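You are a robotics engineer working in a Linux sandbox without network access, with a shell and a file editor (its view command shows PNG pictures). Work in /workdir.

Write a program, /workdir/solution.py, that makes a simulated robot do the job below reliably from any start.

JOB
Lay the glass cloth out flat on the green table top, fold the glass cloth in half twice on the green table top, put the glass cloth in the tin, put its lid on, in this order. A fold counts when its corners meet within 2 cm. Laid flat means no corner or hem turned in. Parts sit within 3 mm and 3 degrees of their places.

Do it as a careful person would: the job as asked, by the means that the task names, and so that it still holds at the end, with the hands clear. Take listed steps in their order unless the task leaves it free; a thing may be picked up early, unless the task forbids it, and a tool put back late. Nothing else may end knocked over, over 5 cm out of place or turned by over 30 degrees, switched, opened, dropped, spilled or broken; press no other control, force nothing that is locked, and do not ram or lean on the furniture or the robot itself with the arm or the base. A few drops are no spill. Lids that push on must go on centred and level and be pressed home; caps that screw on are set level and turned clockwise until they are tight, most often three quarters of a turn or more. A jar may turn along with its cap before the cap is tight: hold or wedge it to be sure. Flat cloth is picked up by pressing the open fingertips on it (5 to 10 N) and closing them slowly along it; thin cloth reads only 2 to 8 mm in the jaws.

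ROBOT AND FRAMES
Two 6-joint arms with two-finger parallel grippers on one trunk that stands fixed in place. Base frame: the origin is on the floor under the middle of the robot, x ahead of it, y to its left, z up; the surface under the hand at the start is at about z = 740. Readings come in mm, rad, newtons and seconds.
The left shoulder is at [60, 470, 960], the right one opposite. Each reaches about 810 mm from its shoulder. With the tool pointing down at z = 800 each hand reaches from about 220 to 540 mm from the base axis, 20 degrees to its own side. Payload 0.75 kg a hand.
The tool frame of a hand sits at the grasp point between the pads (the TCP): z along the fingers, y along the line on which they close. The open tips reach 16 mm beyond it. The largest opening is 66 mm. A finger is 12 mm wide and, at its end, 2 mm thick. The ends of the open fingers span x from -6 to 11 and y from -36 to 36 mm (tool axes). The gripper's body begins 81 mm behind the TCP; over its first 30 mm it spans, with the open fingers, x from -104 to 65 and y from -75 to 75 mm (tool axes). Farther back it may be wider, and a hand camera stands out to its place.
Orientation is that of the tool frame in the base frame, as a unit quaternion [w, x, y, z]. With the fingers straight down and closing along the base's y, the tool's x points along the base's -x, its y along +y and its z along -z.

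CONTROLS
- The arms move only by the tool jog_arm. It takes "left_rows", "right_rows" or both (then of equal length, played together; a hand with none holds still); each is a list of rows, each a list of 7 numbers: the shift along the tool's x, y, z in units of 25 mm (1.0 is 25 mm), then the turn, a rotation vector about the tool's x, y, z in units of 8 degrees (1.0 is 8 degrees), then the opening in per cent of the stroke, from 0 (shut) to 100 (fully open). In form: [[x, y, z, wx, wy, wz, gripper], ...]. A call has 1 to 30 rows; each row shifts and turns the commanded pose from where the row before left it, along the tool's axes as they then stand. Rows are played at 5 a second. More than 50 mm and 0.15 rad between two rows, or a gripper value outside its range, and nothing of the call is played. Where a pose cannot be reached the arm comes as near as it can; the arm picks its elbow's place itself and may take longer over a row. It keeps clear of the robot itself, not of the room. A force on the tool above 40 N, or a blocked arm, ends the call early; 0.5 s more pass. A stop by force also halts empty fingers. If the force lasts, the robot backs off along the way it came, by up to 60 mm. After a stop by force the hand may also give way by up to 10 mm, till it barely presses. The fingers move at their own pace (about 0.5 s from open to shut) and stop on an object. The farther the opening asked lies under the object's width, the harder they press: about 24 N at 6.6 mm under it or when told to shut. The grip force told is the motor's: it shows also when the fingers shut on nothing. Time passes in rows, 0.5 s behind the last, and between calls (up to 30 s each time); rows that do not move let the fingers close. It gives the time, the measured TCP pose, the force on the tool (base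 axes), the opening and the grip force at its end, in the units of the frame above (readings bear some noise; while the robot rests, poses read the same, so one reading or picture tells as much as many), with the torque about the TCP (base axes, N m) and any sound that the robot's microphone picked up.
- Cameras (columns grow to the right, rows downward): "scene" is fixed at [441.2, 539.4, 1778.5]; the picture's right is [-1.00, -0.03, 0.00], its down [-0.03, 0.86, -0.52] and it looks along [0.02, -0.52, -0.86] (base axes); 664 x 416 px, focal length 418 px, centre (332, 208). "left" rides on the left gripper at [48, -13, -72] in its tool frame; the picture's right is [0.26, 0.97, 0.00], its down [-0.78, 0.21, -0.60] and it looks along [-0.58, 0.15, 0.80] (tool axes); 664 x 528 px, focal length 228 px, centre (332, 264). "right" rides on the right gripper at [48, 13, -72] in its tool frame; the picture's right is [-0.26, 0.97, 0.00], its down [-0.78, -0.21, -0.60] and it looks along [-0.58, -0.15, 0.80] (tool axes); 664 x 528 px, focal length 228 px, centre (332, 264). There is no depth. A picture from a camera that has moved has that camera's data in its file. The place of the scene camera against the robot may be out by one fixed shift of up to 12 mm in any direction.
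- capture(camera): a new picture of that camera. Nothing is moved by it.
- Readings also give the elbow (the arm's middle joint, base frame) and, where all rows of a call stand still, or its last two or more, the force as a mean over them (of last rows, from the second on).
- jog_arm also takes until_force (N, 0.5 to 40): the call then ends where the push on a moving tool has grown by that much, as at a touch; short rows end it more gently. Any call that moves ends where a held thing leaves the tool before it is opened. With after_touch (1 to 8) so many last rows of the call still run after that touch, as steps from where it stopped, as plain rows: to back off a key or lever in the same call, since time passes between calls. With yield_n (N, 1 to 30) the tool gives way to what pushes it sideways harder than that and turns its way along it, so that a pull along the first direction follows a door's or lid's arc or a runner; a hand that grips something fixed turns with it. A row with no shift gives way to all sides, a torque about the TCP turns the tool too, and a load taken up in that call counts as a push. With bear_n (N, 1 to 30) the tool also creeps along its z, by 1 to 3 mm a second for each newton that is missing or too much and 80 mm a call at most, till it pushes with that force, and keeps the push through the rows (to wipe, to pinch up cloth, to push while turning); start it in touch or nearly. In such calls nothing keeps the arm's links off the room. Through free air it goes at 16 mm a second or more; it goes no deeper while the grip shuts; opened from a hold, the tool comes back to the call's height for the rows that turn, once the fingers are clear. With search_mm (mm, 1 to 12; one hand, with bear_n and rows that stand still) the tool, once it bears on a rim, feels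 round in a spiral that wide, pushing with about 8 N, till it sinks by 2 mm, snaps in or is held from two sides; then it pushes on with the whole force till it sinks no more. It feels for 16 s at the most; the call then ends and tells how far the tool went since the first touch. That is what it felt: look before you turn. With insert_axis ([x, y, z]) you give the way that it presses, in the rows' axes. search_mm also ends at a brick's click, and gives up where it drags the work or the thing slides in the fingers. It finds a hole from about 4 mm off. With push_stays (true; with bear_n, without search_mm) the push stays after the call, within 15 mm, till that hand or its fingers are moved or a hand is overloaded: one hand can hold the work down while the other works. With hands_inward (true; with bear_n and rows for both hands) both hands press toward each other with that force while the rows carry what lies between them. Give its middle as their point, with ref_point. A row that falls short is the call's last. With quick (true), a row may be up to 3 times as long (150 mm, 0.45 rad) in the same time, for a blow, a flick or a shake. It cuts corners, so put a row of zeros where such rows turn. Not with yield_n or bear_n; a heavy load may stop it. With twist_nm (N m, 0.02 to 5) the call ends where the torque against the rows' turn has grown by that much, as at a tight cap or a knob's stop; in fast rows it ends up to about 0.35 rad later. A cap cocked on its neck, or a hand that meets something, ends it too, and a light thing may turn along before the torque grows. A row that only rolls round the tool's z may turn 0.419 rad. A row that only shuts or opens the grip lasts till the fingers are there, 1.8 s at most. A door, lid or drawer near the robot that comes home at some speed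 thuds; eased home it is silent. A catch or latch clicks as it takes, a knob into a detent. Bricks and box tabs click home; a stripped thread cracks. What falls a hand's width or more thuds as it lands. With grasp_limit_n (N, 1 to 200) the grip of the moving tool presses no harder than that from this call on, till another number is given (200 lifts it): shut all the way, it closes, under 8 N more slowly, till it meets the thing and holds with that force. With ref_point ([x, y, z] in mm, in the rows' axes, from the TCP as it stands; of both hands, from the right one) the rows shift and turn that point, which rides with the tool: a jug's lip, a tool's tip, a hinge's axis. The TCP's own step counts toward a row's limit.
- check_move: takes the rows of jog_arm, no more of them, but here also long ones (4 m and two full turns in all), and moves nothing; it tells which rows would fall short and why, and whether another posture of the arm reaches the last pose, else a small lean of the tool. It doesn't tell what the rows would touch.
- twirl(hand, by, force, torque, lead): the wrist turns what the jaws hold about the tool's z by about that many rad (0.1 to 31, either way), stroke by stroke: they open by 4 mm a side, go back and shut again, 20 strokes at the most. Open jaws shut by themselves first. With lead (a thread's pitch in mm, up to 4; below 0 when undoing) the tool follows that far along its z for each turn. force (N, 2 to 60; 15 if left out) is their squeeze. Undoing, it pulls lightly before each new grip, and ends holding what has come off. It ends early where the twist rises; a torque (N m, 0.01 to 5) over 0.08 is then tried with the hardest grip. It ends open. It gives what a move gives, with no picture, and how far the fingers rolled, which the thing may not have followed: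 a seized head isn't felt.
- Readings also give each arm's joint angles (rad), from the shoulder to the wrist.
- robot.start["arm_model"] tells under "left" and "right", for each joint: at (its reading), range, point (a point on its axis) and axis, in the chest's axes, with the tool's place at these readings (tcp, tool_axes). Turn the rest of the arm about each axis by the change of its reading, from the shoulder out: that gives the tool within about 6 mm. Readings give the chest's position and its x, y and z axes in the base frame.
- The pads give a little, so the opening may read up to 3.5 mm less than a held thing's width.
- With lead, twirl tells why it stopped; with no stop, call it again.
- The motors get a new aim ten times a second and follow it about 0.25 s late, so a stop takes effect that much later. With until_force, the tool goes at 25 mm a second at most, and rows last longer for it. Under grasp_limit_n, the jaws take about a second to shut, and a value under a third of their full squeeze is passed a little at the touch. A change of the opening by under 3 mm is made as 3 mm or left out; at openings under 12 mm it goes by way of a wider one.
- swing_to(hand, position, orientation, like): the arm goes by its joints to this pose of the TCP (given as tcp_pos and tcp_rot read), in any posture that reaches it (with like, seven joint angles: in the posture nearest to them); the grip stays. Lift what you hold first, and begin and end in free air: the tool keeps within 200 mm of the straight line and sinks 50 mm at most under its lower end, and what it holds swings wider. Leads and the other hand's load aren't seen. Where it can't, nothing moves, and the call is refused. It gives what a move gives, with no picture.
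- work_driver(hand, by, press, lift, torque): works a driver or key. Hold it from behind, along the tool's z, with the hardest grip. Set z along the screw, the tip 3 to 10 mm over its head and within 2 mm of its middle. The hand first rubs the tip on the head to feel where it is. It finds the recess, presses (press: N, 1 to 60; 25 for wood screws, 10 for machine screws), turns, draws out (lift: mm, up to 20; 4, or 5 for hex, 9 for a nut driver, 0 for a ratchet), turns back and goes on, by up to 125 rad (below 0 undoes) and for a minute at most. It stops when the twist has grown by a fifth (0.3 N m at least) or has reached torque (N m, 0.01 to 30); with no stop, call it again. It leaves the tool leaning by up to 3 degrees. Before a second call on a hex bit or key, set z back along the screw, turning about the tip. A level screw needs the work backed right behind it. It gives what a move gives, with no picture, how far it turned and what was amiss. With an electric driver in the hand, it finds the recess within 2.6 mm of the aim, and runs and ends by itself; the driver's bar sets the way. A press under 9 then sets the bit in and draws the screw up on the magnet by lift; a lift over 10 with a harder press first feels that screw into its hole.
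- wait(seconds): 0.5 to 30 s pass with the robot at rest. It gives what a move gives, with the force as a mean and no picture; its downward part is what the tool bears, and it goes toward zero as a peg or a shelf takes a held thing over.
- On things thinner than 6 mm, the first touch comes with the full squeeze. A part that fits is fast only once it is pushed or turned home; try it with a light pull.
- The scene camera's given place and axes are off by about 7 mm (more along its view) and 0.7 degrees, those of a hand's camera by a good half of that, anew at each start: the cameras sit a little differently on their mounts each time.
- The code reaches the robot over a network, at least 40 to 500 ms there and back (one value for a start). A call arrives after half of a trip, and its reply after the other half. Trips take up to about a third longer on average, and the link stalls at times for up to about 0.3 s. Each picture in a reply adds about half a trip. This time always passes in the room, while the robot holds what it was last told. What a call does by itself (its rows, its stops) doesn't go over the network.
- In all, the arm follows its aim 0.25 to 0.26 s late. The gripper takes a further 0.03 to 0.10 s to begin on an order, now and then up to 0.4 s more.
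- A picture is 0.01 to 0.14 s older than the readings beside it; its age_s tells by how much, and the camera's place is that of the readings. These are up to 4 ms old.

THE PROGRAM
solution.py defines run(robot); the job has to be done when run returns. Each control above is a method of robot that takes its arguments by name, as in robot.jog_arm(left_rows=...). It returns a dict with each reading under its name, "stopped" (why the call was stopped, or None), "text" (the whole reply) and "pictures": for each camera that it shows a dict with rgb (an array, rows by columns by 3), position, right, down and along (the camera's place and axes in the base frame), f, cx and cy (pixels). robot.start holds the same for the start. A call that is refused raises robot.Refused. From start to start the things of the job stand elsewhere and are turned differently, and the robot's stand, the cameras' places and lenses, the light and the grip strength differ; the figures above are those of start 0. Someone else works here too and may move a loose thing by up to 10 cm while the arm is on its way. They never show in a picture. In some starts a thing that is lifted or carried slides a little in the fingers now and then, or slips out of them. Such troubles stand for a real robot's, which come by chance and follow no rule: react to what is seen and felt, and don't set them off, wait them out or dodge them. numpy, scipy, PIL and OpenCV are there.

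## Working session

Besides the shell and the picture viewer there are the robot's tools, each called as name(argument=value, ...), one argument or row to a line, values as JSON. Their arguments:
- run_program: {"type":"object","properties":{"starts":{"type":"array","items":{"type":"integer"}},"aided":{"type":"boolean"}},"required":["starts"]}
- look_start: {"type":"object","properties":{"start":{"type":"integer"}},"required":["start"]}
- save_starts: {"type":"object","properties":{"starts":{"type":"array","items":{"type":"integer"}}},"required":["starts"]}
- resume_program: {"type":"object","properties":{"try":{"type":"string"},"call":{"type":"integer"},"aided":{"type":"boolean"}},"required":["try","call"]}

Start 0 reads:
time: 0.0
left_tcp_pos: [351.4, -10.9, 950.7]
left_tcp_rot: [-0.007, 0.004, 1.0, 0.011]
left_force: [-0.6, 1.4, -0.2]
left_ft_torque: [-0.02, -0.05, 0.0]
left_grip_width: 66.1
left_grip_force: 0.1
left_joint angles: [1.026, 0.901, 0.0, 0.503, 0.002, 1.766, 1.019]
left_elbow: [201.0, 236.9, 1100.1]
right_tcp_pos: [398.5, -424.2, 1056.5]
right_tcp_rot: [-0.01, -0.001, 1.0, -0.002]
right_force: [0.4, 1.2, 0.0]
right_ft_torque: [-0.01, 0.0, 0.0]
right_grip_width: 66.1
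right_grip_force: 0.0
right_joint angles: [0.134, -0.045, 0.0, 1.635, 0.0, 1.573, 0.133]
right_elbow: [106.0, -464.1, 1261.9]
chest position: [0.1, -0.1, 959.9]
chest axes: [[1.0, 0.0, 0.0], [0.0, 1.0, 0.0], [0.0, 0.0, 1.0]]
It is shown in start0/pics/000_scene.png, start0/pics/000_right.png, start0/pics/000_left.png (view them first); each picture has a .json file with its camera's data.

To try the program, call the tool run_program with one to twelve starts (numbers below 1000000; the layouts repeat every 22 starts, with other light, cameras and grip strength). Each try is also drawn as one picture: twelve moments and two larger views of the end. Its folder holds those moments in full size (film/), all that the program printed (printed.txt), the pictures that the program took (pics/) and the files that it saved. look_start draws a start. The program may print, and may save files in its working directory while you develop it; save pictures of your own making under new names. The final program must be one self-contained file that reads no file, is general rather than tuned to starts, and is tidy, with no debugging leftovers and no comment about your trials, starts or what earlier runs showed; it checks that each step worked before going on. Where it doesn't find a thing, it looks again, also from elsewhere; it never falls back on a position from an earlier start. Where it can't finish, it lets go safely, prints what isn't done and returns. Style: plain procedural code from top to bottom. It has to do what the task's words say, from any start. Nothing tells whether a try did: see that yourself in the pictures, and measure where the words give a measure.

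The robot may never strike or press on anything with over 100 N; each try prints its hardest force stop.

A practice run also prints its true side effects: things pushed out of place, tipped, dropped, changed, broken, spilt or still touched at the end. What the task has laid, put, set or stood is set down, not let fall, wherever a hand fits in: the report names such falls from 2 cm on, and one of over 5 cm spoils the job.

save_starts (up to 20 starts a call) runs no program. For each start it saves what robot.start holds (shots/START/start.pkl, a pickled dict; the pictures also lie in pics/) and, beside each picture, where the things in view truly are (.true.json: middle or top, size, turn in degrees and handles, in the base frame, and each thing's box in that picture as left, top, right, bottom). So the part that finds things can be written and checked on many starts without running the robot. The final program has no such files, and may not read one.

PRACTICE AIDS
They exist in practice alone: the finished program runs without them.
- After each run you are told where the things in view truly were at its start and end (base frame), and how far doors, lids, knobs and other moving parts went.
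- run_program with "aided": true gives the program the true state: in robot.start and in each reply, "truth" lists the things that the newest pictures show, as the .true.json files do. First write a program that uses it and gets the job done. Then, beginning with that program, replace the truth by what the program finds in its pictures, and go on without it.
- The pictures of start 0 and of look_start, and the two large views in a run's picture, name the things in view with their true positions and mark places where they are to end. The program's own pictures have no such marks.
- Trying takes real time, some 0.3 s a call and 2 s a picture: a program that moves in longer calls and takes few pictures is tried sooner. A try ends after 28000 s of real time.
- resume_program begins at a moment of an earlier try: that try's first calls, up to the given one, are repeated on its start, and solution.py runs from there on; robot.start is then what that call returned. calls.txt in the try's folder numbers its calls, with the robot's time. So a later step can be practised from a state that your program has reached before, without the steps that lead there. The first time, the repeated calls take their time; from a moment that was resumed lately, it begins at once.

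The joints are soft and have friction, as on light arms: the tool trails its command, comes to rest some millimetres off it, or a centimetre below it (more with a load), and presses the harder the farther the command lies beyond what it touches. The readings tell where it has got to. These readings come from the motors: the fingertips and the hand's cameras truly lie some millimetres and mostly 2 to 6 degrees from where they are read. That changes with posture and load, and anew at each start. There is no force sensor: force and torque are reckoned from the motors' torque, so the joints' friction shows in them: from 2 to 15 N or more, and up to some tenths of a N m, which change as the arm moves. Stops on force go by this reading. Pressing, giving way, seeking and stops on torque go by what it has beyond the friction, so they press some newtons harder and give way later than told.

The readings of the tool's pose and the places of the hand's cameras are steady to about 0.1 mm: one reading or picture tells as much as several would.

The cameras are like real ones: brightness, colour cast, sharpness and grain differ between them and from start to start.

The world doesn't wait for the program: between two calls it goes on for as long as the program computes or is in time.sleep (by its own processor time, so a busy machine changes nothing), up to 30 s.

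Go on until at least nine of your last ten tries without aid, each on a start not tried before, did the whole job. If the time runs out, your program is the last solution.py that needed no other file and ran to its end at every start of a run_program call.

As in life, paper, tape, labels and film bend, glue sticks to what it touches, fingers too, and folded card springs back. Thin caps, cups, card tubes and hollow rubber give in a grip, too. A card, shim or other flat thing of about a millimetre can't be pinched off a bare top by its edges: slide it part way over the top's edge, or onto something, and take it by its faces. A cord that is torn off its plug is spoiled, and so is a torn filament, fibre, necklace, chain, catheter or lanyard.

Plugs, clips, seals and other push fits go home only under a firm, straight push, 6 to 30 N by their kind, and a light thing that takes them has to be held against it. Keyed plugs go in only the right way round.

```bash
cd /workdir; ls -laR . | head -50; cat start0/pics/*.json; nproc; free -g; python3 -V; pip list 2>/dev/null
```

```text
.:
total 16
drwxr-xr-x  4 agent agent 4096 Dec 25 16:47 .
drwxr-xr-x 22 root  root  4096 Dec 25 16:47 ..
drwxr-xr-x  2 agent agent 4096 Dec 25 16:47 pics
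drwxr-xr-x  3 agent agent 4096 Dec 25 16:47 start0

./pics:
total 8
drwxr-xr-x 2 agent agent 4096 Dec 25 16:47 .
drwxr-xr-x 4 agent agent 4096 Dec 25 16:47 ..

./start0:
total 12
drwxr-xr-x 3 agent agent 4096 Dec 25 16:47 .
drwxr-xr-x 4 agent agent 4096 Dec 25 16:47 ..
drwxr-xr-x 2 agent agent 4096 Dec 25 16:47 pics

./start0/pics:
total 1252
drwxr-xr-x 2 agent agent   4096 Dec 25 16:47 .
drwxr-xr-x 3 agent agent   4096 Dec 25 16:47 ..
-rw-r--r-- 1 agent agent    196 Jan  1  1970 000_left.json
-rw-r--r-- 1 agent agent 520256 Jan  1  1970 000_left.png
-rw-r--r-- 1 agent agent    198 Jan  1  1970 000_right.json
-rw-r--r-- 1 agent agent 358551 Jan  1  1970 000_right.png
-rw-r--r-- 1 agent agent    197 Jan  1  1970 000_scene.json
-rw-r--r-- 1 agent agent 374396 Jan  1  1970 000_scene.png
{"position": [303.5, -25.3, 1023.3], "right": [-0.2493, 0.9681, 0.0249], "down": [0.7856, 0.1872, 0.5899], "along": [0.5664, 0.1666, -0.8072], "f": 228.4, "cx": 332.0, "cy": 264.0, "age_s": 0.037}{"position": [351.8, -411.3, 1130.0], "right": [0.2541, 0.9672, -0.0092], "down": [0.7879, -0.2015, 0.5819], "along": [0.561, -0.1551, -0.8132], "f": 228.4, "cx": 332.0, "cy": 264.0, "age_s": 0.039}{"position": [441.2, 539.4, 1778.5], "right": [-0.9994, -0.0337, 0.0], "down": [-0.0289, 0.8562, -0.5158], "along": [0.0174, -0.5155, -0.8567], "f": 418.4, "cx": 332.0, "cy": 208.0, "age_s": 0.041}2
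               total        used        free      shared  buff/cache   available
Mem:               3           0           3           0           0           3
Swap:              0           0           0
Python 3.13.15
```

View /workdir/start0/pics/000_scene.png

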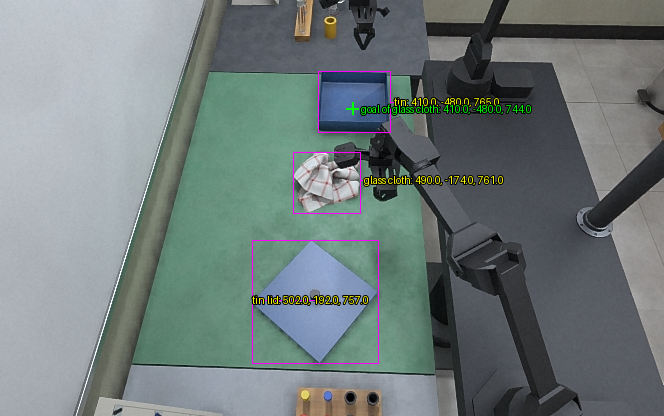

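View /workdir/start0/pics/000_left.png

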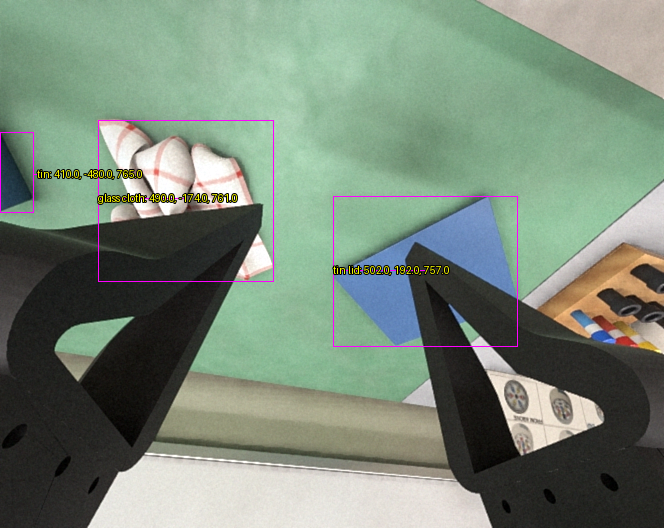

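View /workdir/start0/pics/000_right.png

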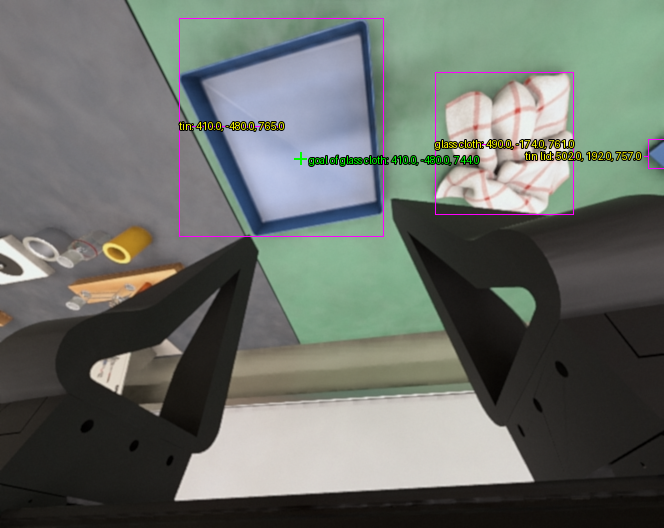

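save_starts(
  starts=[0,1,2,3,4,5,6,7,8,9,10,11,12,13,14,15,16,17,18,19],
)

```text
shots/0: start.pkl, pics/000_scene.true.json, pics/000_right.true.json, pics/000_left.true.json
shots/1: start.pkl, pics/000_scene.true.json, pics/000_right.true.json, pics/000_left.true.json
shots/2: start.pkl, pics/000_scene.true.json, pics/000_right.true.json, pics/000_left.true.json
shots/3: start.pkl, pics/000_scene.true.json, pics/000_right.true.json, pics/000_left.true.json
shots/4: start.pkl, pics/000_scene.true.json, pics/000_right.true.json, pics/000_left.true.json
shots/5: start.pkl, pics/000_scene.true.json, pics/000_right.true.json, pics/000_left.true.json
shots/6: start.pkl, pics/000_scene.true.json, pics/000_right.true.json, pics/000_left.true.json
shots/7: start.pkl, pics/000_scene.true.json, pics/000_right.true.json, pics/000_left.true.json
shots/8: start.pkl, pics/000_scene.true.json, pics/000_right.true.json, pics/000_left.true.json
shots/9: start.pkl, pics/000_scene.true.json, pics/000_right.true.json, pics/000_left.true.json
shots/10: start.pkl, pics/000_scene.true.json, pics/000_right.true.json, pics/000_left.true.json
shots/11: start.pkl, pics/000_scene.true.json, pics/000_right.true.json, pics/000_left.true.json
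shots/12: start.pkl, pics/000_scene.true.json, pics/000_right.true.json, pics/000_left.true.json
shots/13: start.pkl, pics/000_scene.true.json, pics/000_right.true.json, pics/000_left.true.json
shots/14: start.pkl, pics/000_scene.true.json, pics/000_right.true.json, pics/000_left.true.json
shots/15: start.pkl, pics/000_scene.true.json, pics/000_right.true.json, pics/000_left.true.json
shots/16: start.pkl, pics/000_scene.true.json, pics/000_right.true.json, pics/000_left.true.json
shots/17: start.pkl, pics/000_scene.true.json, pics/000_right.true.json, pics/000_left.true.json
shots/18: start.pkl, pics/000_scene.true.json, pics/000_right.true.json, pics/000_left.true.json
shots/19: start.pkl, pics/000_scene.true.json, pics/000_right.true.json, pics/000_left.true.json
```

```bash
cd /workdir; ls -R shots | head -30; cat shots/0/pics/*true.json; python3 -c "
import numpy, scipy, cv2, PIL; print(numpy.__version__, scipy.__version__, cv2.__version__, PIL.__version__)
import pickle
d=pickle.load(open('shots/0/start.pkl','rb'))
for k,v in d.items():
    if k!='pictures': print(k, v)
"; python3 -c "import matplotlib; print('mpl')"; python3 -c "import mujoco"; which gcc g++ cc
```

```text
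shots:
0
1
10
11
12
13
14
15
16
17
18
19
2
3
4
5
6
7
8
9

shots/0:
pics
start.pkl

shots/0/pics:
000_left.json
000_left.png
000_left.true.json
{"time_s": 0.0, "things": [{"name": "glass cloth", "centre": [490.0, -174.0, 761.0], "corners": [[398.0, -264.0, 741.0], [530.0, -274.0, 751.0], [539.0, -61.0, 741.0], [401.0, -117.0, 749.0]], "top_z": 806.0, "own_corners": [[417.0, -138.0, 741.0], [398.0, -264.0, 741.0], [547.0, -149.0, 771.0], [539.0, -61.0, 741.0]], "lies_open": 0.24, "box": [98, 120, 273, 281]}, {"name": "green table top", "top": [570.0, -135.0, 740.0], "size": [980.0, 700.0], "yaw": 90.0}, {"name": "tin", "top": [410.0, -480.0, 744.0], "size": [220.0, 220.0], "yaw": -90.0}, {"name": "tin lid", "centre": [502.0, 192.0, 757.0], "size": [228.0, 228.0, 34.0], "yaw": 142.0, "tilt": 0, "foot_top_z": [740.0, 774.0], "box": [333, 196, 517, 346]}, {"name": "tin", "centre": [410.0, -480.0, 765.0], "size": [226.0, 226.0, 50.0], "yaw": -90.0, "tilt": 0, "foot_top_z": [740.0, 790.0], "box": [0, 132, 33, 212]}]}{"time_s": 0.0, "things": [{"name": "glass cloth", "centre": [490.0, -174.0, 761.0], "corners": [[398.0, -264.0, 741.0], [530.0, -274.0, 751.0], [539.0, -61.0, 741.0], [401.0, -117.0, 749.0]], "top_z": 806.0, "own_corners": [[417.0, -138.0, 741.0], [398.0, -264.0, 741.0], [547.0, -149.0, 771.0], [539.0, -61.0, 741.0]], "lies_open": 0.24, "box": [435, 72, 573, 214]}, {"name": "green table top", "top": [570.0, -135.0, 740.0], "size": [980.0, 700.0], "yaw": 90.0}, {"name": "tin", "top": [410.0, -480.0, 744.0], "size": [220.0, 220.0], "yaw": -90.0}, {"name": "tin lid", "centre": [502.0, 192.0, 757.0], "size": [228.0, 228.0, 34.0], "yaw": 142.0, "tilt": 0, "foot_top_z": [740.0, 774.0], "box": [648, 139, 664, 168]}, {"name": "tin", "centre": [410.0, -480.0, 765.0], "size":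 [226.0, 226.0, 50.0], "yaw": -90.0, "tilt": 0, "foot_top_z": [740.0, 790.0], "box": [179, 18, 383, 236]}]}{"time_s": 0.0, "things": [{"name": "glass cloth", "centre": [490.0, -174.0, 761.0], "corners": [[398.0, -264.0, 741.0], [530.0, -274.0, 751.0], [539.0, -61.0, 741.0], [401.0, -117.0, 749.0]], "top_z": 806.0, "own_corners": [[417.0, -138.0, 741.0], [398.0, -264.0, 741.0], [547.0, -149.0, 771.0], [539.0, -61.0, 741.0]], "lies_open": 0.24, "box": [293, 152, 360, 213]}, {"name": "green table top", "top": [570.0, -135.0, 740.0], "size": [980.0, 700.0], "yaw": 90.0}, {"name": "tin", "top": [410.0, -480.0, 744.0], "size": [220.0, 220.0], "yaw": -90.0}, {"name": "tin lid", "centre": [502.0, 192.0, 757.0], "size": [228.0, 228.0, 34.0], "yaw": 142.0, "tilt": 0, "foot_top_z": [740.0, 774.0], "box": [252, 240, 378, 363]}, {"name": "tin", "centre": [410.0, -480.0, 765.0], "size": [226.0, 226.0, 50.0], "yaw": -90.0, "tilt": 0, "foot_top_z": [740.0, 790.0], "box": [318, 71, 390, 132]}]}2.3.5 1.16.1 4.12.0 12.3.0
stopped None
text time: 0.0
left_tcp_pos: [351.4, -10.9, 950.7]
left_tcp_rot: [-0.007, 0.004, 1.0, 0.011]
left_force: [-0.6, 1.4, -0.2]
left_ft_torque: [-0.02, -0.05, 0.0]
left_grip_width: 66.1
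left_grip_force: 0.1
left_joint angles: [1.026, 0.901, 0.0, 0.503, 0.002, 1.766, 1.019]
left_elbow: [201.0, 236.9, 1100.1]
right_tcp_pos: [398.5, -424.2, 1056.5]
right_tcp_rot: [-0.01, -0.001, 1.0, -0.002]
right_force: [0.4, 1.2, 0.0]
right_ft_torque: [-0.01, 0.0, 0.0]
right_grip_width: 66.1
right_grip_force: 0.0
right_joint angles: [0.134, -0.045, 0.0, 1.635, 0.0, 1.573, 0.133]
right_elbow: [106.0, -464.1, 1261.9]
chest position: [0.1, -0.1, 959.9]
chest axes: [[1.0, 0.0, 0.0], [0.0, 1.0, 0.0], [0.0, 0.0, 1.0]]
time 0.0
left_tcp_pos [351.4, -10.9, 950.7]
left_tcp_rot [-0.007, 0.004, 1.0, 0.011]
left_force [-0.6, 1.4, -0.2]
left_ft_torque [-0.02, -0.05, 0.0]
left_grip_width 66.1
left_grip_force 0.1
left_joint angles [1.026, 0.901, 0.0, 0.503, 0.002, 1.766, 1.019]
left_elbow [201.0, 236.9, 1100.1]
right_tcp_pos [398.5, -424.2, 1056.5]
right_tcp_rot [-0.01, -0.001, 1.0, -0.002]
right_force [0.4, 1.2, 0.0]
right_ft_torque [-0.01, 0.0, 0.0]
right_grip_width 66.1
right_grip_force 0.0
right_joint angles [0.134, -0.045, 0.0, 1.635, 0.0, 1.573, 0.133]
right_elbow [106.0, -464.1, 1261.9]
chest position [0.1, -0.1, 959.9]
chest axes [[1.0, 0.0, 0.0], [0.0, 1.0, 0.0], [0.0, 0.0, 1.0]]
arm_model {'left': {'at': [1.0259, 0.90007, 0.0, 0.50196, 0.00122, 1.76697, 1.01875], 'range': [[-3.05433, 3.05433], [-1.81514, 1.22173], [0.0, 0.0], [0.03491, 3.10669], [-3.05433, 3.05433], [-1.8326, 2.19911], [-3.05433, 3.05433]], 'point': [[60.0, 470.0, -48.1], [60.0, 470.0, 0.0], [60.0, 470.0, 0.0], [201.0, 237.4, 139.8], [303.2, 68.8, 173.4], [354.3, -15.5, 190.2], [352.7, -13.2, 85.5]], 'axis': [[0.0, 0.0, -1.0], [0.8552, 0.5183, 0.0], [0.0, 0.0, 0.0], [0.8552, 0.5183, 0.0], [-0.511, 0.843, -0.1679], [0.8553, 0.5182, -0.0013], [0.0153, -0.0228, 0.9996]], 'slides': [False, False, False, False, False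, False, False], 'tcp': [351.3, -11.0, -9.5], 'tool_axes': [[-0.9999, 0.0064, 0.0147], [0.0067, 0.9997, 0.0227], [-0.0145, 0.0228, -0.9996]]}, 'right': {'at': [0.13509, -0.0452, 0.0, 1.63607, -0.00052, 1.57184, 0.13195], 'range': [[-3.05433, 3.05433], [-1.81514, 1.22173], [0.0, 0.0], [0.03491, 3.10669], [-3.05433, 3.05433], [-1.8326, 2.19911], [-3.05433, 3.05433]], 'point': [[60.0, -470.0, -48.0], [60.0, -470.0, 0.0], [60.0, -470.0, 0.0], [105.5, -463.8, 302.4], [303.7, -436.9, 298.4], [402.7, -423.4, 296.3], [400.6, -423.8, 191.6]], 'axis': [[0.0, 0.0, 1.0], [-0.1347, 0.9909, 0.0], [0.0, 0.0, 0.0], [-0.1347, 0.9909, 0.0], [0.9907, 0.1347, -0.0201], [-0.1347, 0.9909, -0.0005], [-0.0209, -0.0034, -0.9998]], 'slides': [False, False, False, False, False, False, False], 'tcp': [398.6, -424.1, 96.6], 'tool_axes': [[-0.9998, -0.0024, 0.0201], [-0.0024, 1.0, -0.0033], [-0.0201, -0.0034, -0.9998]]}}Traceback (most recent call last):
  File "<string>", line 1, in <module>
    import matplotlib; print('mpl')
    ^^^^^^^^^^^^^^^^^
ModuleNotFoundError: No module named 'matplotlib'
which: no gcc in (/usr/local/sbin:/usr/local/bin:/usr/sbin:/usr/bin:/sbin:/bin)
which: no g++ in (/usr/local/sbin:/usr/local/bin:/usr/sbin:/usr/bin:/sbin:/bin)
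which: no cc in (/usr/local/sbin:/usr/local/bin:/usr/sbin:/usr/bin:/sbin:/bin)
```

save_starts(
  starts=[20,21,22,23],
)

```text
shots/20: start.pkl, pics/000_scene.true.json, pics/000_right.true.json, pics/000_left.true.json
shots/21: start.pkl, pics/000_scene.true.json, pics/000_right.true.json, pics/000_left.true.json
shots/22: start.pkl, pics/000_scene.true.json, pics/000_right.true.json, pics/000_left.true.json
shots/23: start.pkl, pics/000_scene.true.json, pics/000_right.true.json, pics/000_left.true.json
```

```bash
cd /workdir; mkdir -p dev view; cat > dev/summ.py <<'E'
import json,pickle,numpy as np,cv2,glob
ims=[]
for s in range(24):
    try: d=pickle.load(open(f'shots/{s}/start.pkl','rb'))
    except Exception as e: continue
    t=json.load(open(f'shots/{s}/pics/000_scene.true.json'))
    print('---',s,d['left_tcp_pos'],d['right_tcp_pos'],d['chest position'], np.round(d['pictures']['scene']['position']),d['pictures']['scene']['f'])
    for th in t['things']:
        print('   ',{k:v for k,v in th.items() if k not in('box','corners','tilt')})
    ims.append(d['pictures']['scene']['rgb'])
for k in range(0,len(ims),6):
    g=ims[k:k+6]
    while len(g)<6: g.append(g[0]*0)
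    cv2.imwrite(f'view/scenes{k//6}.png',np.vstack([np.hstack(g[i:i+2]) for i in (0,2,4)])[...,::-1])
E
python3 dev/summ.py
```

```text
--- 0 [351.4, -10.9, 950.7] [398.5, -424.2, 1056.5] [0.1, -0.1, 959.9] [ 441.  539. 1778.] 418.4
    {'name': 'glass cloth', 'centre': [490.0, -174.0, 761.0], 'top_z': 806.0, 'own_corners': [[417.0, -138.0, 741.0], [398.0, -264.0, 741.0], [547.0, -149.0, 771.0], [539.0, -61.0, 741.0]], 'lies_open': 0.24}
    {'name': 'green table top', 'top': [570.0, -135.0, 740.0], 'size': [980.0, 700.0], 'yaw': 90.0}
    {'name': 'tin', 'top': [410.0, -480.0, 744.0], 'size': [220.0, 220.0], 'yaw': -90.0}
    {'name': 'tin lid', 'centre': [502.0, 192.0, 757.0], 'size': [228.0, 228.0, 34.0], 'yaw': 142.0, 'foot_top_z': [740.0, 774.0]}
    {'name': 'tin', 'centre': [410.0, -480.0, 765.0], 'size': [226.0, 226.0, 50.0], 'yaw': -90.0, 'foot_top_z': [740.0, 790.0]}
--- 1 [339.2, 97.9, 1027.5] [359.8, -211.2, 1008.8] [-0.2, 0.0, 960.0] [ 764.  590. 1769.] 484.7
    {'name': 'glass cloth', 'centre': [470.0, -3.0, 761.0], 'top_z': 823.0, 'own_corners': [[381.0, 41.0, 741.0], [388.0, -84.0, 741.0], [502.0, -14.0, 804.0], [493.0, 113.0, 742.0]], 'lies_open': 0.22}
    {'name': 'green table top', 'top': [570.0, -35.0, 740.0], 'size': [980.0, 700.0], 'yaw': 90.0}
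    {'name': 'tin', 'top': [410.0, -380.0, 744.0], 'size': [220.0, 220.0], 'yaw': -90.0}
    {'name': 'tin lid', 'centre': [396.0, 251.0, 757.0], 'size': [228.0, 228.0, 34.0], 'yaw': 18.0, 'foot_top_z': [740.0, 774.0]}
    {'name': 'tin', 'centre': [410.0, -380.0, 765.0], 'size': [226.0, 226.0, 50.0], 'yaw': -90.0, 'foot_top_z': [740.0, 790.0]}
--- 2 [338.2, 100.8, 995.2] [387.7, -250.8, 1013.2] [-0.1, -0.0, 959.9] [ 755. 1093. 1766.] 571.5
    {'name': 'glass cloth', 'centre': [484.0, 13.0, 756.0], 'top_z': 793.0, 'own_corners': [[417.0, 82.0, 752.0], [364.0, -34.0, 741.0], [557.0, -22.0, 741.0], [584.0, 106.0, 742.0]], 'lies_open': 0.3}
    {'name': 'green table top', 'top': [570.0, -35.0, 740.0], 'size': [980.0, 700.0], 'yaw': 90.0}
    {'name': 'tin', 'top': [410.0, -380.0, 744.0], 'size': [220.0, 220.0], 'yaw': -90.0}
    {'name': 'tin lid', 'centre': [443.0, 275.0, 757.0], 'size': [228.0, 228.0, 34.0], 'yaw': 82.0, 'foot_top_z': [740.0, 774.0]}
    {'name': 'tin', 'centre': [410.0, -380.0, 765.0], 'size': [226.0, 226.0, 50.0], 'yaw': -90.0, 'foot_top_z': [740.0, 790.0]}
--- 3 [275.7, 89.9, 1077.9] [389.9, -239.8, 985.4] [-0.0, 0.1, 959.8] [ 706. -913. 1526.] 395.1
    {'name': 'glass cloth', 'centre': [469.0, -72.0, 761.0], 'top_z': 803.0, 'own_corners': [[389.0, -28.0, 741.0], [388.0, -174.0, 741.0], [515.0, -68.0, 741.0], [428.0, 49.0, 741.0]], 'lies_open': 0.25}
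    {'name': 'green table top', 'top': [570.0, -35.0, 740.0], 'size': [980.0, 700.0], 'yaw': 90.0}
    {'name': 'tin', 'top': [410.0, -380.0, 744.0], 'size': [220.0, 220.0], 'yaw': -90.0}
    {'name': 'tin lid', 'centre': [428.0, 221.0, 757.0], 'size': [228.0, 228.0, 34.0], 'yaw': 176.0, 'foot_top_z': [740.0, 774.0]}
    {'name': 'tin', 'centre': [410.0, -380.0, 765.0], 'size': [226.0, 226.0, 50.0], 'yaw': -90.0, 'foot_top_z': [740.0, 790.0]}
--- 4 [284.1, 56.0, 1070.2] [438.6, -315.5, 976.0] [-0.0, -0.1, 960.1] [ 345. 1131. 1722.] 553.7
    {'name': 'glass cloth', 'centre': [493.0, -51.0, 758.0], 'top_z': 798.0, 'own_corners': [[419.0, 7.0, 741.0], [373.0, -97.0, 741.0], [569.0, -58.0, 741.0], [543.0, 69.0, 741.0]], 'lies_open': 0.28}
    {'name': 'green table top', 'top': [570.0, -35.0, 740.0], 'size': [980.0, 700.0], 'yaw': 90.0}
    {'name': 'tin', 'top': [410.0, -380.0, 744.0], 'size': [220.0, 220.0], 'yaw': -90.0}
    {'name': 'tin lid', 'centre': [438.0, 262.0, 757.0], 'size': [228.0, 228.0, 34.0], 'yaw': -104.0, 'foot_top_z': [740.0, 774.0]}
    {'name': 'tin', 'centre': [410.0, -380.0, 765.0], 'size': [226.0, 226.0, 50.0], 'yaw': -90.0, 'foot_top_z': [740.0, 790.0]}
--- 5 [271.4, 102.7, 1065.1] [276.7, -83.7, 1076.2] [-0.0, 0.0, 959.9] [ 413.  952. 1516.] 407.9
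    {'name': 'glass cloth', 'centre': [574.0, 64.0, 758.0], 'top_z': 806.0, 'own_corners': [[491.0, 125.0, 741.0], [473.0, -9.0, 741.0], [636.0, 42.0, 741.0], [656.0, 188.0, 741.0]], 'lies_open': 0.27}
    {'name': 'green table top', 'top': [570.0, 65.0, 740.0], 'size': [980.0, 700.0], 'yaw': 90.0}
    {'name': 'tin', 'top': [410.0, -280.0, 744.0], 'size': [220.0, 220.0], 'yaw': -90.0}
    {'name': 'tin lid', 'centre': [559.0, 361.0, 757.0], 'size': [228.0, 228.0, 34.0], 'yaw': 133.0, 'foot_top_z': [740.0, 774.0]}
    {'name': 'tin', 'centre': [410.0, -280.0, 765.0], 'size': [226.0, 226.0, 50.0], 'yaw': -90.0, 'foot_top_z': [740.0, 790.0]}
--- 6 [343.8, 79.9, 1001.4] [329.7, -256.7, 1045.9] [-0.0, -0.0, 960.1] [ 807.  572. 1768.] 503.8
    {'name': 'glass cloth', 'centre': [465.0, -1.0, 764.0], 'top_z': 809.0, 'own_corners': [[409.0, 48.0, 749.0], [372.0, -93.0, 741.0], [538.0, -2.0, 747.0], [461.0, 72.0, 741.0]], 'lies_open': 0.22}
    {'name': 'green table top', 'top': [570.0, -35.0, 740.0], 'size': [980.0, 700.0], 'yaw': 90.0}
    {'name': 'tin', 'top': [410.0, -380.0, 744.0], 'size': [220.0, 220.0], 'yaw': -90.0}
    {'name': 'tin lid', 'centre': [450.0, 277.0, 757.0], 'size': [228.0, 228.0, 34.0], 'yaw': -157.0, 'foot_top_z': [740.0, 774.0]}
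    {'name': 'tin', 'centre': [410.0, -380.0, 765.0], 'size': [226.0, 226.0, 50.0], 'yaw': -90.0, 'foot_top_z': [740.0, 790.0]}
--- 7 [327.2, 134.6, 1055.1] [333.8, -112.7, 1001.4] [0.0, 0.1, 960.0] [ 550. -818. 1536.] 473.4
    {'name': 'glass cloth', 'centre': [530.0, 42.0, 759.0], 'top_z': 818.0, 'own_corners': [[440.0, 112.0, 741.0], [407.0, -23.0, 741.0], [622.0, 29.0, 759.0], [642.0, 150.0, 741.0]], 'lies_open': 0.26}
    {'name': 'green table top', 'top': [570.0, 65.0, 740.0], 'size': [980.0, 700.0], 'yaw': 90.0}
    {'name': 'tin', 'top': [410.0, -280.0, 744.0], 'size': [220.0, 220.0], 'yaw': -90.0}
    {'name': 'tin lid', 'centre': [597.0, 414.0, 757.0], 'size': [228.0, 228.0, 34.0], 'yaw': -2.0, 'foot_top_z': [740.0, 774.0]}
    {'name': 'tin', 'centre': [410.0, -280.0, 765.0], 'size': [226.0, 226.0, 50.0], 'yaw': -90.0, 'foot_top_z': [740.0, 790.0]}
--- 8 [323.8, 142.6, 1040.5] [325.8, -136.7, 1010.1] [-0.2, -0.1, 960.0] [ 809.  930. 1501.] 527.0
    {'name': 'glass cloth', 'centre': [520.0, 64.0, 762.0], 'top_z': 811.0, 'own_corners': [[435.0, 89.0, 741.0], [452.0, -42.0, 741.0], [561.0, 74.0, 803.0], [539.0, 202.0, 741.0]], 'lies_open': 0.21}
    {'name': 'green table top', 'top': [570.0, 65.0, 740.0], 'size': [980.0, 700.0], 'yaw': 90.0}
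    {'name': 'tin', 'top': [410.0, -280.0, 744.0], 'size': [220.0, 220.0], 'yaw': -90.0}
    {'name': 'tin lid', 'centre': [465.0, 334.0, 757.0], 'size': [228.0, 228.0, 34.0], 'yaw': 6.0, 'foot_top_z': [740.0, 774.0]}
    {'name': 'tin', 'centre': [410.0, -280.0, 765.0], 'size': [226.0, 226.0, 50.0], 'yaw': -90.0, 'foot_top_z': [740.0, 790.0]}
--- 9 [286.7, 39.5, 1081.0] [343.1, -334.1, 1040.9] [0.0, -0.1, 960.0] [  615. -1270.  1807.] 571.5
    {'name': 'glass cloth', 'centre': [476.0, -150.0, 759.0], 'top_z': 801.0, 'own_corners': [[386.0, -132.0, 741.0], [399.0, -252.0, 741.0], [546.0, -132.0, 741.0], [444.0, -41.0, 741.0]], 'lies_open': 0.24}
    {'name': 'green table top', 'top': [570.0, -135.0, 740.0], 'size': [980.0, 700.0], 'yaw': 90.0}
    {'name': 'tin', 'top': [410.0, -480.0, 744.0], 'size': [220.0, 220.0], 'yaw': -90.0}
    {'name': 'tin lid', 'centre': [408.0, 161.0, 757.0], 'size': [228.0, 228.0, 34.0], 'yaw': -57.0, 'foot_top_z': [740.0, 774.0]}
    {'name': 'tin', 'centre': [410.0, -480.0, 765.0], 'size': [226.0, 226.0, 50.0], 'yaw': -90.0, 'foot_top_z': [740.0, 790.0]}
--- 10 [338.9, 99.9, 1027.7] [371.5, -281.9, 1020.3] [-0.1, -0.0, 960.0] [ 785. -718. 1717.] 369.6
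    {'name': 'glass cloth', 'centre': [487.0, -16.0, 762.0], 'top_z': 804.0, 'own_corners': [[416.0, 32.0, 744.0], [393.0, -82.0, 741.0], [547.0, -28.0, 741.0], [526.0, 94.0, 741.0]], 'lies_open': 0.26}
    {'name': 'green table top', 'top': [570.0, -35.0, 740.0], 'size': [980.0, 700.0], 'yaw': 90.0}
    {'name': 'tin', 'top': [410.0, -380.0, 744.0], 'size': [220.0, 220.0], 'yaw': -90.0}
    {'name': 'tin lid', 'centre': [529.0, 247.0, 757.0], 'size': [228.0, 228.0, 34.0], 'yaw': -1.0, 'foot_top_z': [740.0, 774.0]}
    {'name': 'tin', 'centre': [410.0, -380.0, 765.0], 'size': [226.0, 226.0, 50.0], 'yaw': -90.0, 'foot_top_z': [740.0, 790.0]}
--- 11 [347.5, 60.9, 1024.8] [366.1, -199.4, 1010.1] [0.0, -0.0, 960.1] [ 775.  706. 1667.] 489.9
    {'name': 'glass cloth', 'centre': [445.0, -68.0, 763.0], 'top_z': 815.0, 'own_corners': [[364.0, -6.0, 741.0], [349.0, -152.0, 741.0], [489.0, -34.0, 798.0], [520.0, 48.0, 741.0]], 'lies_open': 0.2}
    {'name': 'green table top', 'top': [570.0, -35.0, 740.0], 'size': [980.0, 700.0], 'yaw': 90.0}
    {'name': 'tin', 'top': [410.0, -380.0, 744.0], 'size': [220.0, 220.0], 'yaw': -90.0}
    {'name': 'tin lid', 'centre': [400.0, 277.0, 757.0], 'size': [228.0, 228.0, 34.0], 'yaw': 177.0, 'foot_top_z': [740.0, 774.0]}
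    {'name': 'tin', 'centre': [410.0, -380.0, 765.0], 'size': [226.0, 226.0, 50.0], 'yaw': -90.0, 'foot_top_z': [740.0, 790.0]}
--- 12 [342.2, 86.1, 1018.3] [357.0, -216.2, 981.1] [-0.1, -0.2, 960.1] [ 770.  696. 1677.] 482.8
    {'name': 'glass cloth', 'centre': [476.0, -39.0, 761.0], 'top_z': 807.0, 'own_corners': [[392.0, -18.0, 741.0], [412.0, -150.0, 741.0], [532.0, -14.0, 792.0], [443.0, 76.0, 741.0]], 'lies_open': 0.23}
    {'name': 'green table top', 'top': [570.0, -35.0, 740.0], 'size': [980.0, 700.0], 'yaw': 90.0}
    {'name': 'tin', 'top': [410.0, -380.0, 744.0], 'size': [220.0, 220.0], 'yaw': -90.0}
    {'name': 'tin lid', 'centre': [475.0, 291.0, 757.0], 'size': [228.0, 228.0, 34.0], 'yaw': 106.0, 'foot_top_z': [740.0, 774.0]}
    {'name': 'tin', 'centre': [410.0, -380.0, 765.0], 'size': [226.0, 226.0, 50.0], 'yaw': -90.0, 'foot_top_z': [740.0, 790.0]}
--- 13 [349.9, 45.6, 1000.8] [454.5, -353.6, 998.4] [0.1, 0.1, 959.8] [ 776.  690. 1639.] 512.3
    {'name': 'glass cloth', 'centre': [418.0, -74.0, 767.0], 'top_z': 813.0, 'own_corners': [[351.0, -31.0, 741.0], [344.0, -169.0, 741.0], [473.0, -56.0, 813.0], [391.0, 36.0, 741.0]], 'lies_open': 0.21}
    {'name': 'green table top', 'top': [570.0, -85.0, 740.0], 'size': [980.0, 700.0], 'yaw': 90.0}
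    {'name': 'tin', 'top': [410.0, -430.0, 744.0], 'size': [220.0, 220.0], 'yaw': -90.0}
    {'name': 'tin lid', 'centre': [461.0, 222.0, 757.0], 'size': [228.0, 228.0, 34.0], 'yaw': 17.0, 'foot_top_z': [740.0, 774.0]}
    {'name': 'tin', 'centre': [410.0, -430.0, 765.0], 'size': [226.0, 226.0, 50.0], 'yaw': -90.0, 'foot_top_z': [740.0, 790.0]}
--- 14 [288.9, -3.2, 1036.7] [373.8, -405.6, 1084.2] [-0.0, -0.1, 959.9] [  646. -1059.  1489.] 456.7
    {'name': 'glass cloth', 'centre': [545.0, -139.0, 765.0], 'top_z': 819.0, 'own_corners': [[468.0, -113.0, 741.0], [491.0, -253.0, 741.0], [553.0, -116.0, 804.0], [485.0, -38.0, 741.0]], 'lies_open': 0.21}
    {'name': 'tin', 'top': [410.0, -480.0, 744.0], 'size': [220.0, 220.0], 'yaw': -90.0}
    {'name': 'tin lid', 'centre': [520.0, 188.0, 757.0], 'size': [228.0, 228.0, 34.0], 'yaw': -22.0, 'foot_top_z': [740.0, 774.0]}
    {'name': 'tin', 'centre': [410.0, -480.0, 765.0], 'size': [226.0, 226.0, 50.0], 'yaw': -90.0, 'foot_top_z': [740.0, 790.0]}
--- 15 [341.3, 91.2, 997.7] [313.4, -163.9, 1083.1] [-0.0, 0.0, 959.8] [ 763. -953. 1441.] 415.8
    {'name': 'glass cloth', 'centre': [473.0, -95.0, 756.0], 'top_z': 795.0, 'own_corners': [[398.0, -57.0, 744.0], [347.0, -161.0, 741.0], [568.0, -127.0, 742.0], [539.0, 20.0, 742.0]], 'lies_open': 0.32}
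    {'name': 'green table top', 'top': [570.0, -35.0, 740.0], 'size': [980.0, 700.0], 'yaw': 90.0}
    {'name': 'tin', 'top': [410.0, -380.0, 744.0], 'size': [220.0, 220.0], 'yaw': -90.0}
    {'name': 'tin lid', 'centre': [415.0, 269.0, 757.0], 'size': [228.0, 228.0, 34.0], 'yaw': 7.0, 'foot_top_z': [740.0, 774.0]}
    {'name': 'tin', 'centre': [410.0, -380.0, 765.0], 'size': [226.0, 226.0, 50.0], 'yaw': -90.0, 'foot_top_z': [740.0, 790.0]}
--- 16 [345.4, 235.7, 1068.4] [281.1, -64.9, 1062.5] [-0.0, -0.1, 960.0] [  504. -1049.  1695.] 571.5
    {'name': 'glass cloth', 'centre': [533.0, 161.0, 759.0], 'top_z': 800.0, 'own_corners': [[448.0, 174.0, 742.0], [485.0, 44.0, 741.0], [581.0, 172.0, 741.0], [506.0, 286.0, 741.0]], 'lies_open': 0.25}
    {'name': 'green table top', 'top': [570.0, 165.0, 740.0], 'size': [980.0, 700.0], 'yaw': 90.0}
    {'name': 'tin', 'top': [410.0, -180.0, 744.0], 'size': [220.0, 220.0], 'yaw': -90.0}
    {'name': 'tin lid', 'centre': [415.0, 484.0, 757.0], 'size': [228.0, 228.0, 34.0], 'yaw': 57.0, 'foot_top_z': [740.0, 774.0]}
    {'name': 'tin', 'centre': [410.0, -180.0, 765.0], 'size': [226.0, 226.0, 50.0], 'yaw': -90.0, 'foot_top_z': [740.0, 790.0]}
--- 17 [285.7, 43.7, 1043.3] [438.2, -267.1, 1002.1] [0.1, 0.0, 960.3] [ 772. -800. 1642.] 377.0
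    {'name': 'glass cloth', 'centre': [521.0, -28.0, 761.0], 'top_z': 809.0, 'own_corners': [[460.0, 42.0, 741.0], [420.0, -95.0, 741.0], [561.0, -25.0, 799.0], [525.0, 73.0, 741.0]], 'lies_open': 0.22}
    {'name': 'green table top', 'top': [570.0, -35.0, 740.0], 'size': [980.0, 700.0], 'yaw': 90.0}
    {'name': 'tin', 'top': [410.0, -380.0, 744.0], 'size': [220.0, 220.0], 'yaw': -90.0}
    {'name': 'tin lid', 'centre': [539.0, 259.0, 757.0], 'size': [228.0, 228.0, 34.0], 'yaw': -39.0, 'foot_top_z': [740.0, 774.0]}
    {'name': 'tin', 'centre': [410.0, -380.0, 765.0], 'size': [226.0, 226.0, 50.0], 'yaw': -90.0, 'foot_top_z': [740.0, 790.0]}
--- 18 [351.4, 25.8, 951.8] [409.9, -327.3, 1075.1] [0.0, 0.2, 959.9] [  529. -1028.  1551.] 514.1
    {'name': 'glass cloth', 'centre': [486.0, -184.0, 763.0], 'top_z': 803.0, 'own_corners': [[440.0, -131.0, 741.0], [388.0, -242.0, 741.0], [537.0, -203.0, 795.0], [559.0, -79.0, 741.0]], 'lies_open': 0.2}
    {'name': 'green table top', 'top': [570.0, -135.0, 740.0], 'size': [980.0, 700.0], 'yaw': 90.0}
    {'name': 'tin', 'top': [410.0, -480.0, 744.0], 'size': [220.0, 220.0], 'yaw': -90.0}
    {'name': 'tin lid', 'centre': [549.0, 180.0, 757.0], 'size': [228.0, 228.0, 34.0], 'yaw': 21.0, 'foot_top_z': [740.0, 774.0]}
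    {'name': 'tin', 'centre': [410.0, -480.0, 765.0], 'size': [226.0, 226.0, 50.0], 'yaw': -90.0, 'foot_top_z': [740.0, 790.0]}
    {'name': 'tube sleeve', 'centre': [363.0, 429.0, 775.0], 'size': [26.0, 26.0, 62.0], 'yaw': -90.0, 'foot_top_z': [744.0, 806.0]}
    {'name': 'tube sleeve', 'centre': [411.0, 429.0, 775.0], 'size': [26.0, 26.0, 62.0], 'yaw': -90.0, 'foot_top_z': [744.0, 806.0]}
--- 19 [345.3, 72.1, 1030.5] [343.5, -238.8, 1030.8] [-0.1, 0.0, 960.1] [ 746.  877. 1459.] 554.0
    {'name': 'glass cloth', 'centre': [464.0, -87.0, 763.0], 'top_z': 818.0, 'own_corners': [[401.0, -42.0, 741.0], [377.0, -178.0, 741.0], [539.0, -76.0, 754.0], [451.0, 33.0, 741.0]], 'lies_open': 0.23}
    {'name': 'green table top', 'top': [570.0, -35.0, 740.0], 'size': [980.0, 700.0], 'yaw': 90.0}
    {'name': 'tin', 'top': [410.0, -380.0, 744.0], 'size': [220.0, 220.0], 'yaw': -90.0}
    {'name': 'tin lid', 'centre': [403.0, 229.0, 757.0], 'size': [228.0, 228.0, 34.0], 'yaw': 179.0, 'foot_top_z': [740.0, 774.0]}
    {'name': 'tin', 'centre': [410.0, -380.0, 765.0], 'size': [226.0, 226.0, 50.0], 'yaw': -90.0, 'foot_top_z': [740.0, 790.0]}
--- 20 [360.2, 674.1, 1056.2] [372.2, -188.1, 992.1] [-0.1, -0.1, 960.0] [  615. -1377.  2165.] 571.5
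    {'name': 'glass cloth', 'centre': [479.0, -55.0, 761.0], 'top_z': 810.0, 'own_corners': [[398.0, 12.0, 741.0], [363.0, -104.0, 741.0], [519.0, -50.0, 801.0], [559.0, 58.0, 741.0]], 'lies_open': 0.23}
    {'name': 'green table top', 'top': [570.0, -35.0, 740.0], 'size': [980.0, 700.0], 'yaw': 90.0}
    {'name': 'tin', 'top': [410.0, -380.0, 744.0], 'size': [220.0, 220.0], 'yaw': -90.0}
    {'name': 'tin lid', 'centre': [552.0, 276.0, 757.0], 'size': [228.0, 228.0, 34.0], 'yaw': -179.0, 'foot_top_z': [740.0, 774.0]}
    {'name': 'tube sleeve', 'centre': [363.0, 621.0, 775.0], 'size': [26.0, 26.0, 62.0], 'yaw': -90.0, 'foot_top_z': [744.0, 806.0]}
    {'name': 'tube sleeve', 'centre': [411.0, 621.0, 775.0], 'size': [26.0, 26.0, 62.0], 'yaw': -90.0, 'foot_top_z': [744.0, 806.0]}
    {'name': 'yellow sample tube', 'centre': [459.0, 621.0, 785.0], 'size': [18.0, 18.0, 82.0], 'yaw': -90.0, 'foot_top_z': [744.0, 826.0]}
    {'name': 'tube sleeve', 'centre': [363.0, 575.0, 775.0], 'size': [26.0, 26.0, 62.0], 'yaw': -90.0, 'foot_top_z': [744.0, 806.0]}
    {'name': 'tube sleeve', 'centre': [411.0, 575.0, 775.0], 'size': [26.0, 26.0, 62.0], 'yaw': -90.0, 'foot_top_z': [744.0, 806.0]}
    {'name': 'red sample tube', 'centre': [459.0, 575.0, 785.0], 'size': [18.0, 18.0, 82.0], 'yaw': -90.0, 'foot_top_z': [744.0, 826.0]}
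    {'name': 'bench centrifuge', 'centre': [445.0, 775.0, 796.0], 'size': [200.0, 200.0, 112.0], 'yaw': -90.0, 'foot_top_z': [740.0, 852.0]}
    {'name': 'tin', 'centre': [410.0, -380.0, 765.0], 'size': [226.0, 226.0, 50.0], 'yaw': -90.0, 'foot_top_z': [740.0, 790.0]}
    {'name': 'blue sample tube', 'centre': [507.0, 621.0, 785.0], 'size': [18.0, 18.0, 82.0], 'yaw': -90.0, 'foot_top_z': [744.0, 826.0]}
    {'name': 'tube sleeve', 'centre': [363.0, 529.0, 775.0], 'size': [26.0, 26.0, 62.0], 'yaw': -90.0, 'foot_top_z': [744.0, 806.0]}
    {'name': 'tube sleeve', 'centre': [411.0, 529.0, 775.0], 'size': [26.0, 26.0, 62.0], 'yaw': -90.0, 'foot_top_z': [744.0, 806.0]}
    {'name': 'blue sample tube', 'centre': [459.0, 529.0, 785.0], 'size': [18.0, 18.0, 82.0], 'yaw': -90.0, 'foot_top_z': [744.0, 826.0]}
--- 21 [283.6, 56.6, 1062.7] [302.9, -183.6, 1073.2] [0.1, 0.1, 960.1] [ 720.  582. 1784.] 463.8
    {'name': 'glass cloth', 'centre': [526.0, -5.0, 757.0], 'top_z': 801.0, 'own_corners': [[422.0, 38.0, 741.0], [412.0, -84.0, 741.0], [585.0, 6.0, 741.0], [627.0, 110.0, 742.0]], 'lies_open': 0.31}
    {'name': 'green table top', 'top': [570.0, -35.0, 740.0], 'size': [980.0, 700.0], 'yaw': 90.0}
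    {'name': 'tin', 'top': [410.0, -380.0, 744.0], 'size': [220.0, 220.0], 'yaw': -90.0}
    {'name': 'tin lid', 'centre': [403.0, 272.0, 757.0], 'size': [228.0, 228.0, 34.0], 'yaw': 57.0, 'foot_top_z': [740.0, 774.0]}
    {'name': 'tin', 'centre': [410.0, -380.0, 765.0], 'size': [226.0, 226.0, 50.0], 'yaw': -90.0, 'foot_top_z': [740.0, 790.0]}
--- 22 [286.8, 34.7, 1081.9] [391.8, -331.8, 1036.6] [0.0, 0.1, 959.9] [  811. -1039.  1459.] 385.6
    {'name': 'glass cloth', 'centre': [490.0, -174.0, 761.0], 'top_z': 806.0, 'own_corners': [[417.0, -138.0, 741.0], [398.0, -264.0, 741.0], [547.0, -149.0, 771.0], [539.0, -61.0, 741.0]], 'lies_open': 0.24}
    {'name': 'tin', 'top': [410.0, -480.0, 744.0], 'size': [220.0, 220.0], 'yaw': -90.0}
    {'name': 'tin lid', 'centre': [502.0, 192.0, 757.0], 'size': [228.0, 228.0, 34.0], 'yaw': 142.0, 'foot_top_z': [740.0, 774.0]}
    {'name': 'tin', 'centre': [410.0, -480.0, 765.0], 'size': [226.0, 226.0, 50.0], 'yaw': -90.0, 'foot_top_z': [740.0, 790.0]}
--- 23 [285.7, 42.3, 1076.5] [392.0, -241.8, 1040.5] [-0.1, 0.1, 960.0] [ 280. 1111. 1732.] 571.5
    {'name': 'glass cloth', 'centre': [470.0, -3.0, 761.0], 'top_z': 823.0, 'own_corners': [[381.0, 41.0, 741.0], [388.0, -84.0, 741.0], [502.0, -14.0, 804.0], [493.0, 113.0, 742.0]], 'lies_open': 0.22}
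    {'name': 'green table top', 'top': [570.0, -35.0, 740.0], 'size': [980.0, 700.0], 'yaw': 90.0}
    {'name': 'tin', 'top': [410.0, -380.0, 744.0], 'size': [220.0, 220.0], 'yaw': -90.0}
    {'name': 'tin lid', 'centre': [396.0, 251.0, 757.0], 'size': [228.0, 228.0, 34.0], 'yaw': 18.0, 'foot_top_z': [740.0, 774.0]}
    {'name': 'tin', 'centre': [410.0, -380.0, 765.0], 'size': [226.0, 226.0, 50.0], 'yaw': -90.0, 'foot_top_z': [740.0, 790.0]}
```

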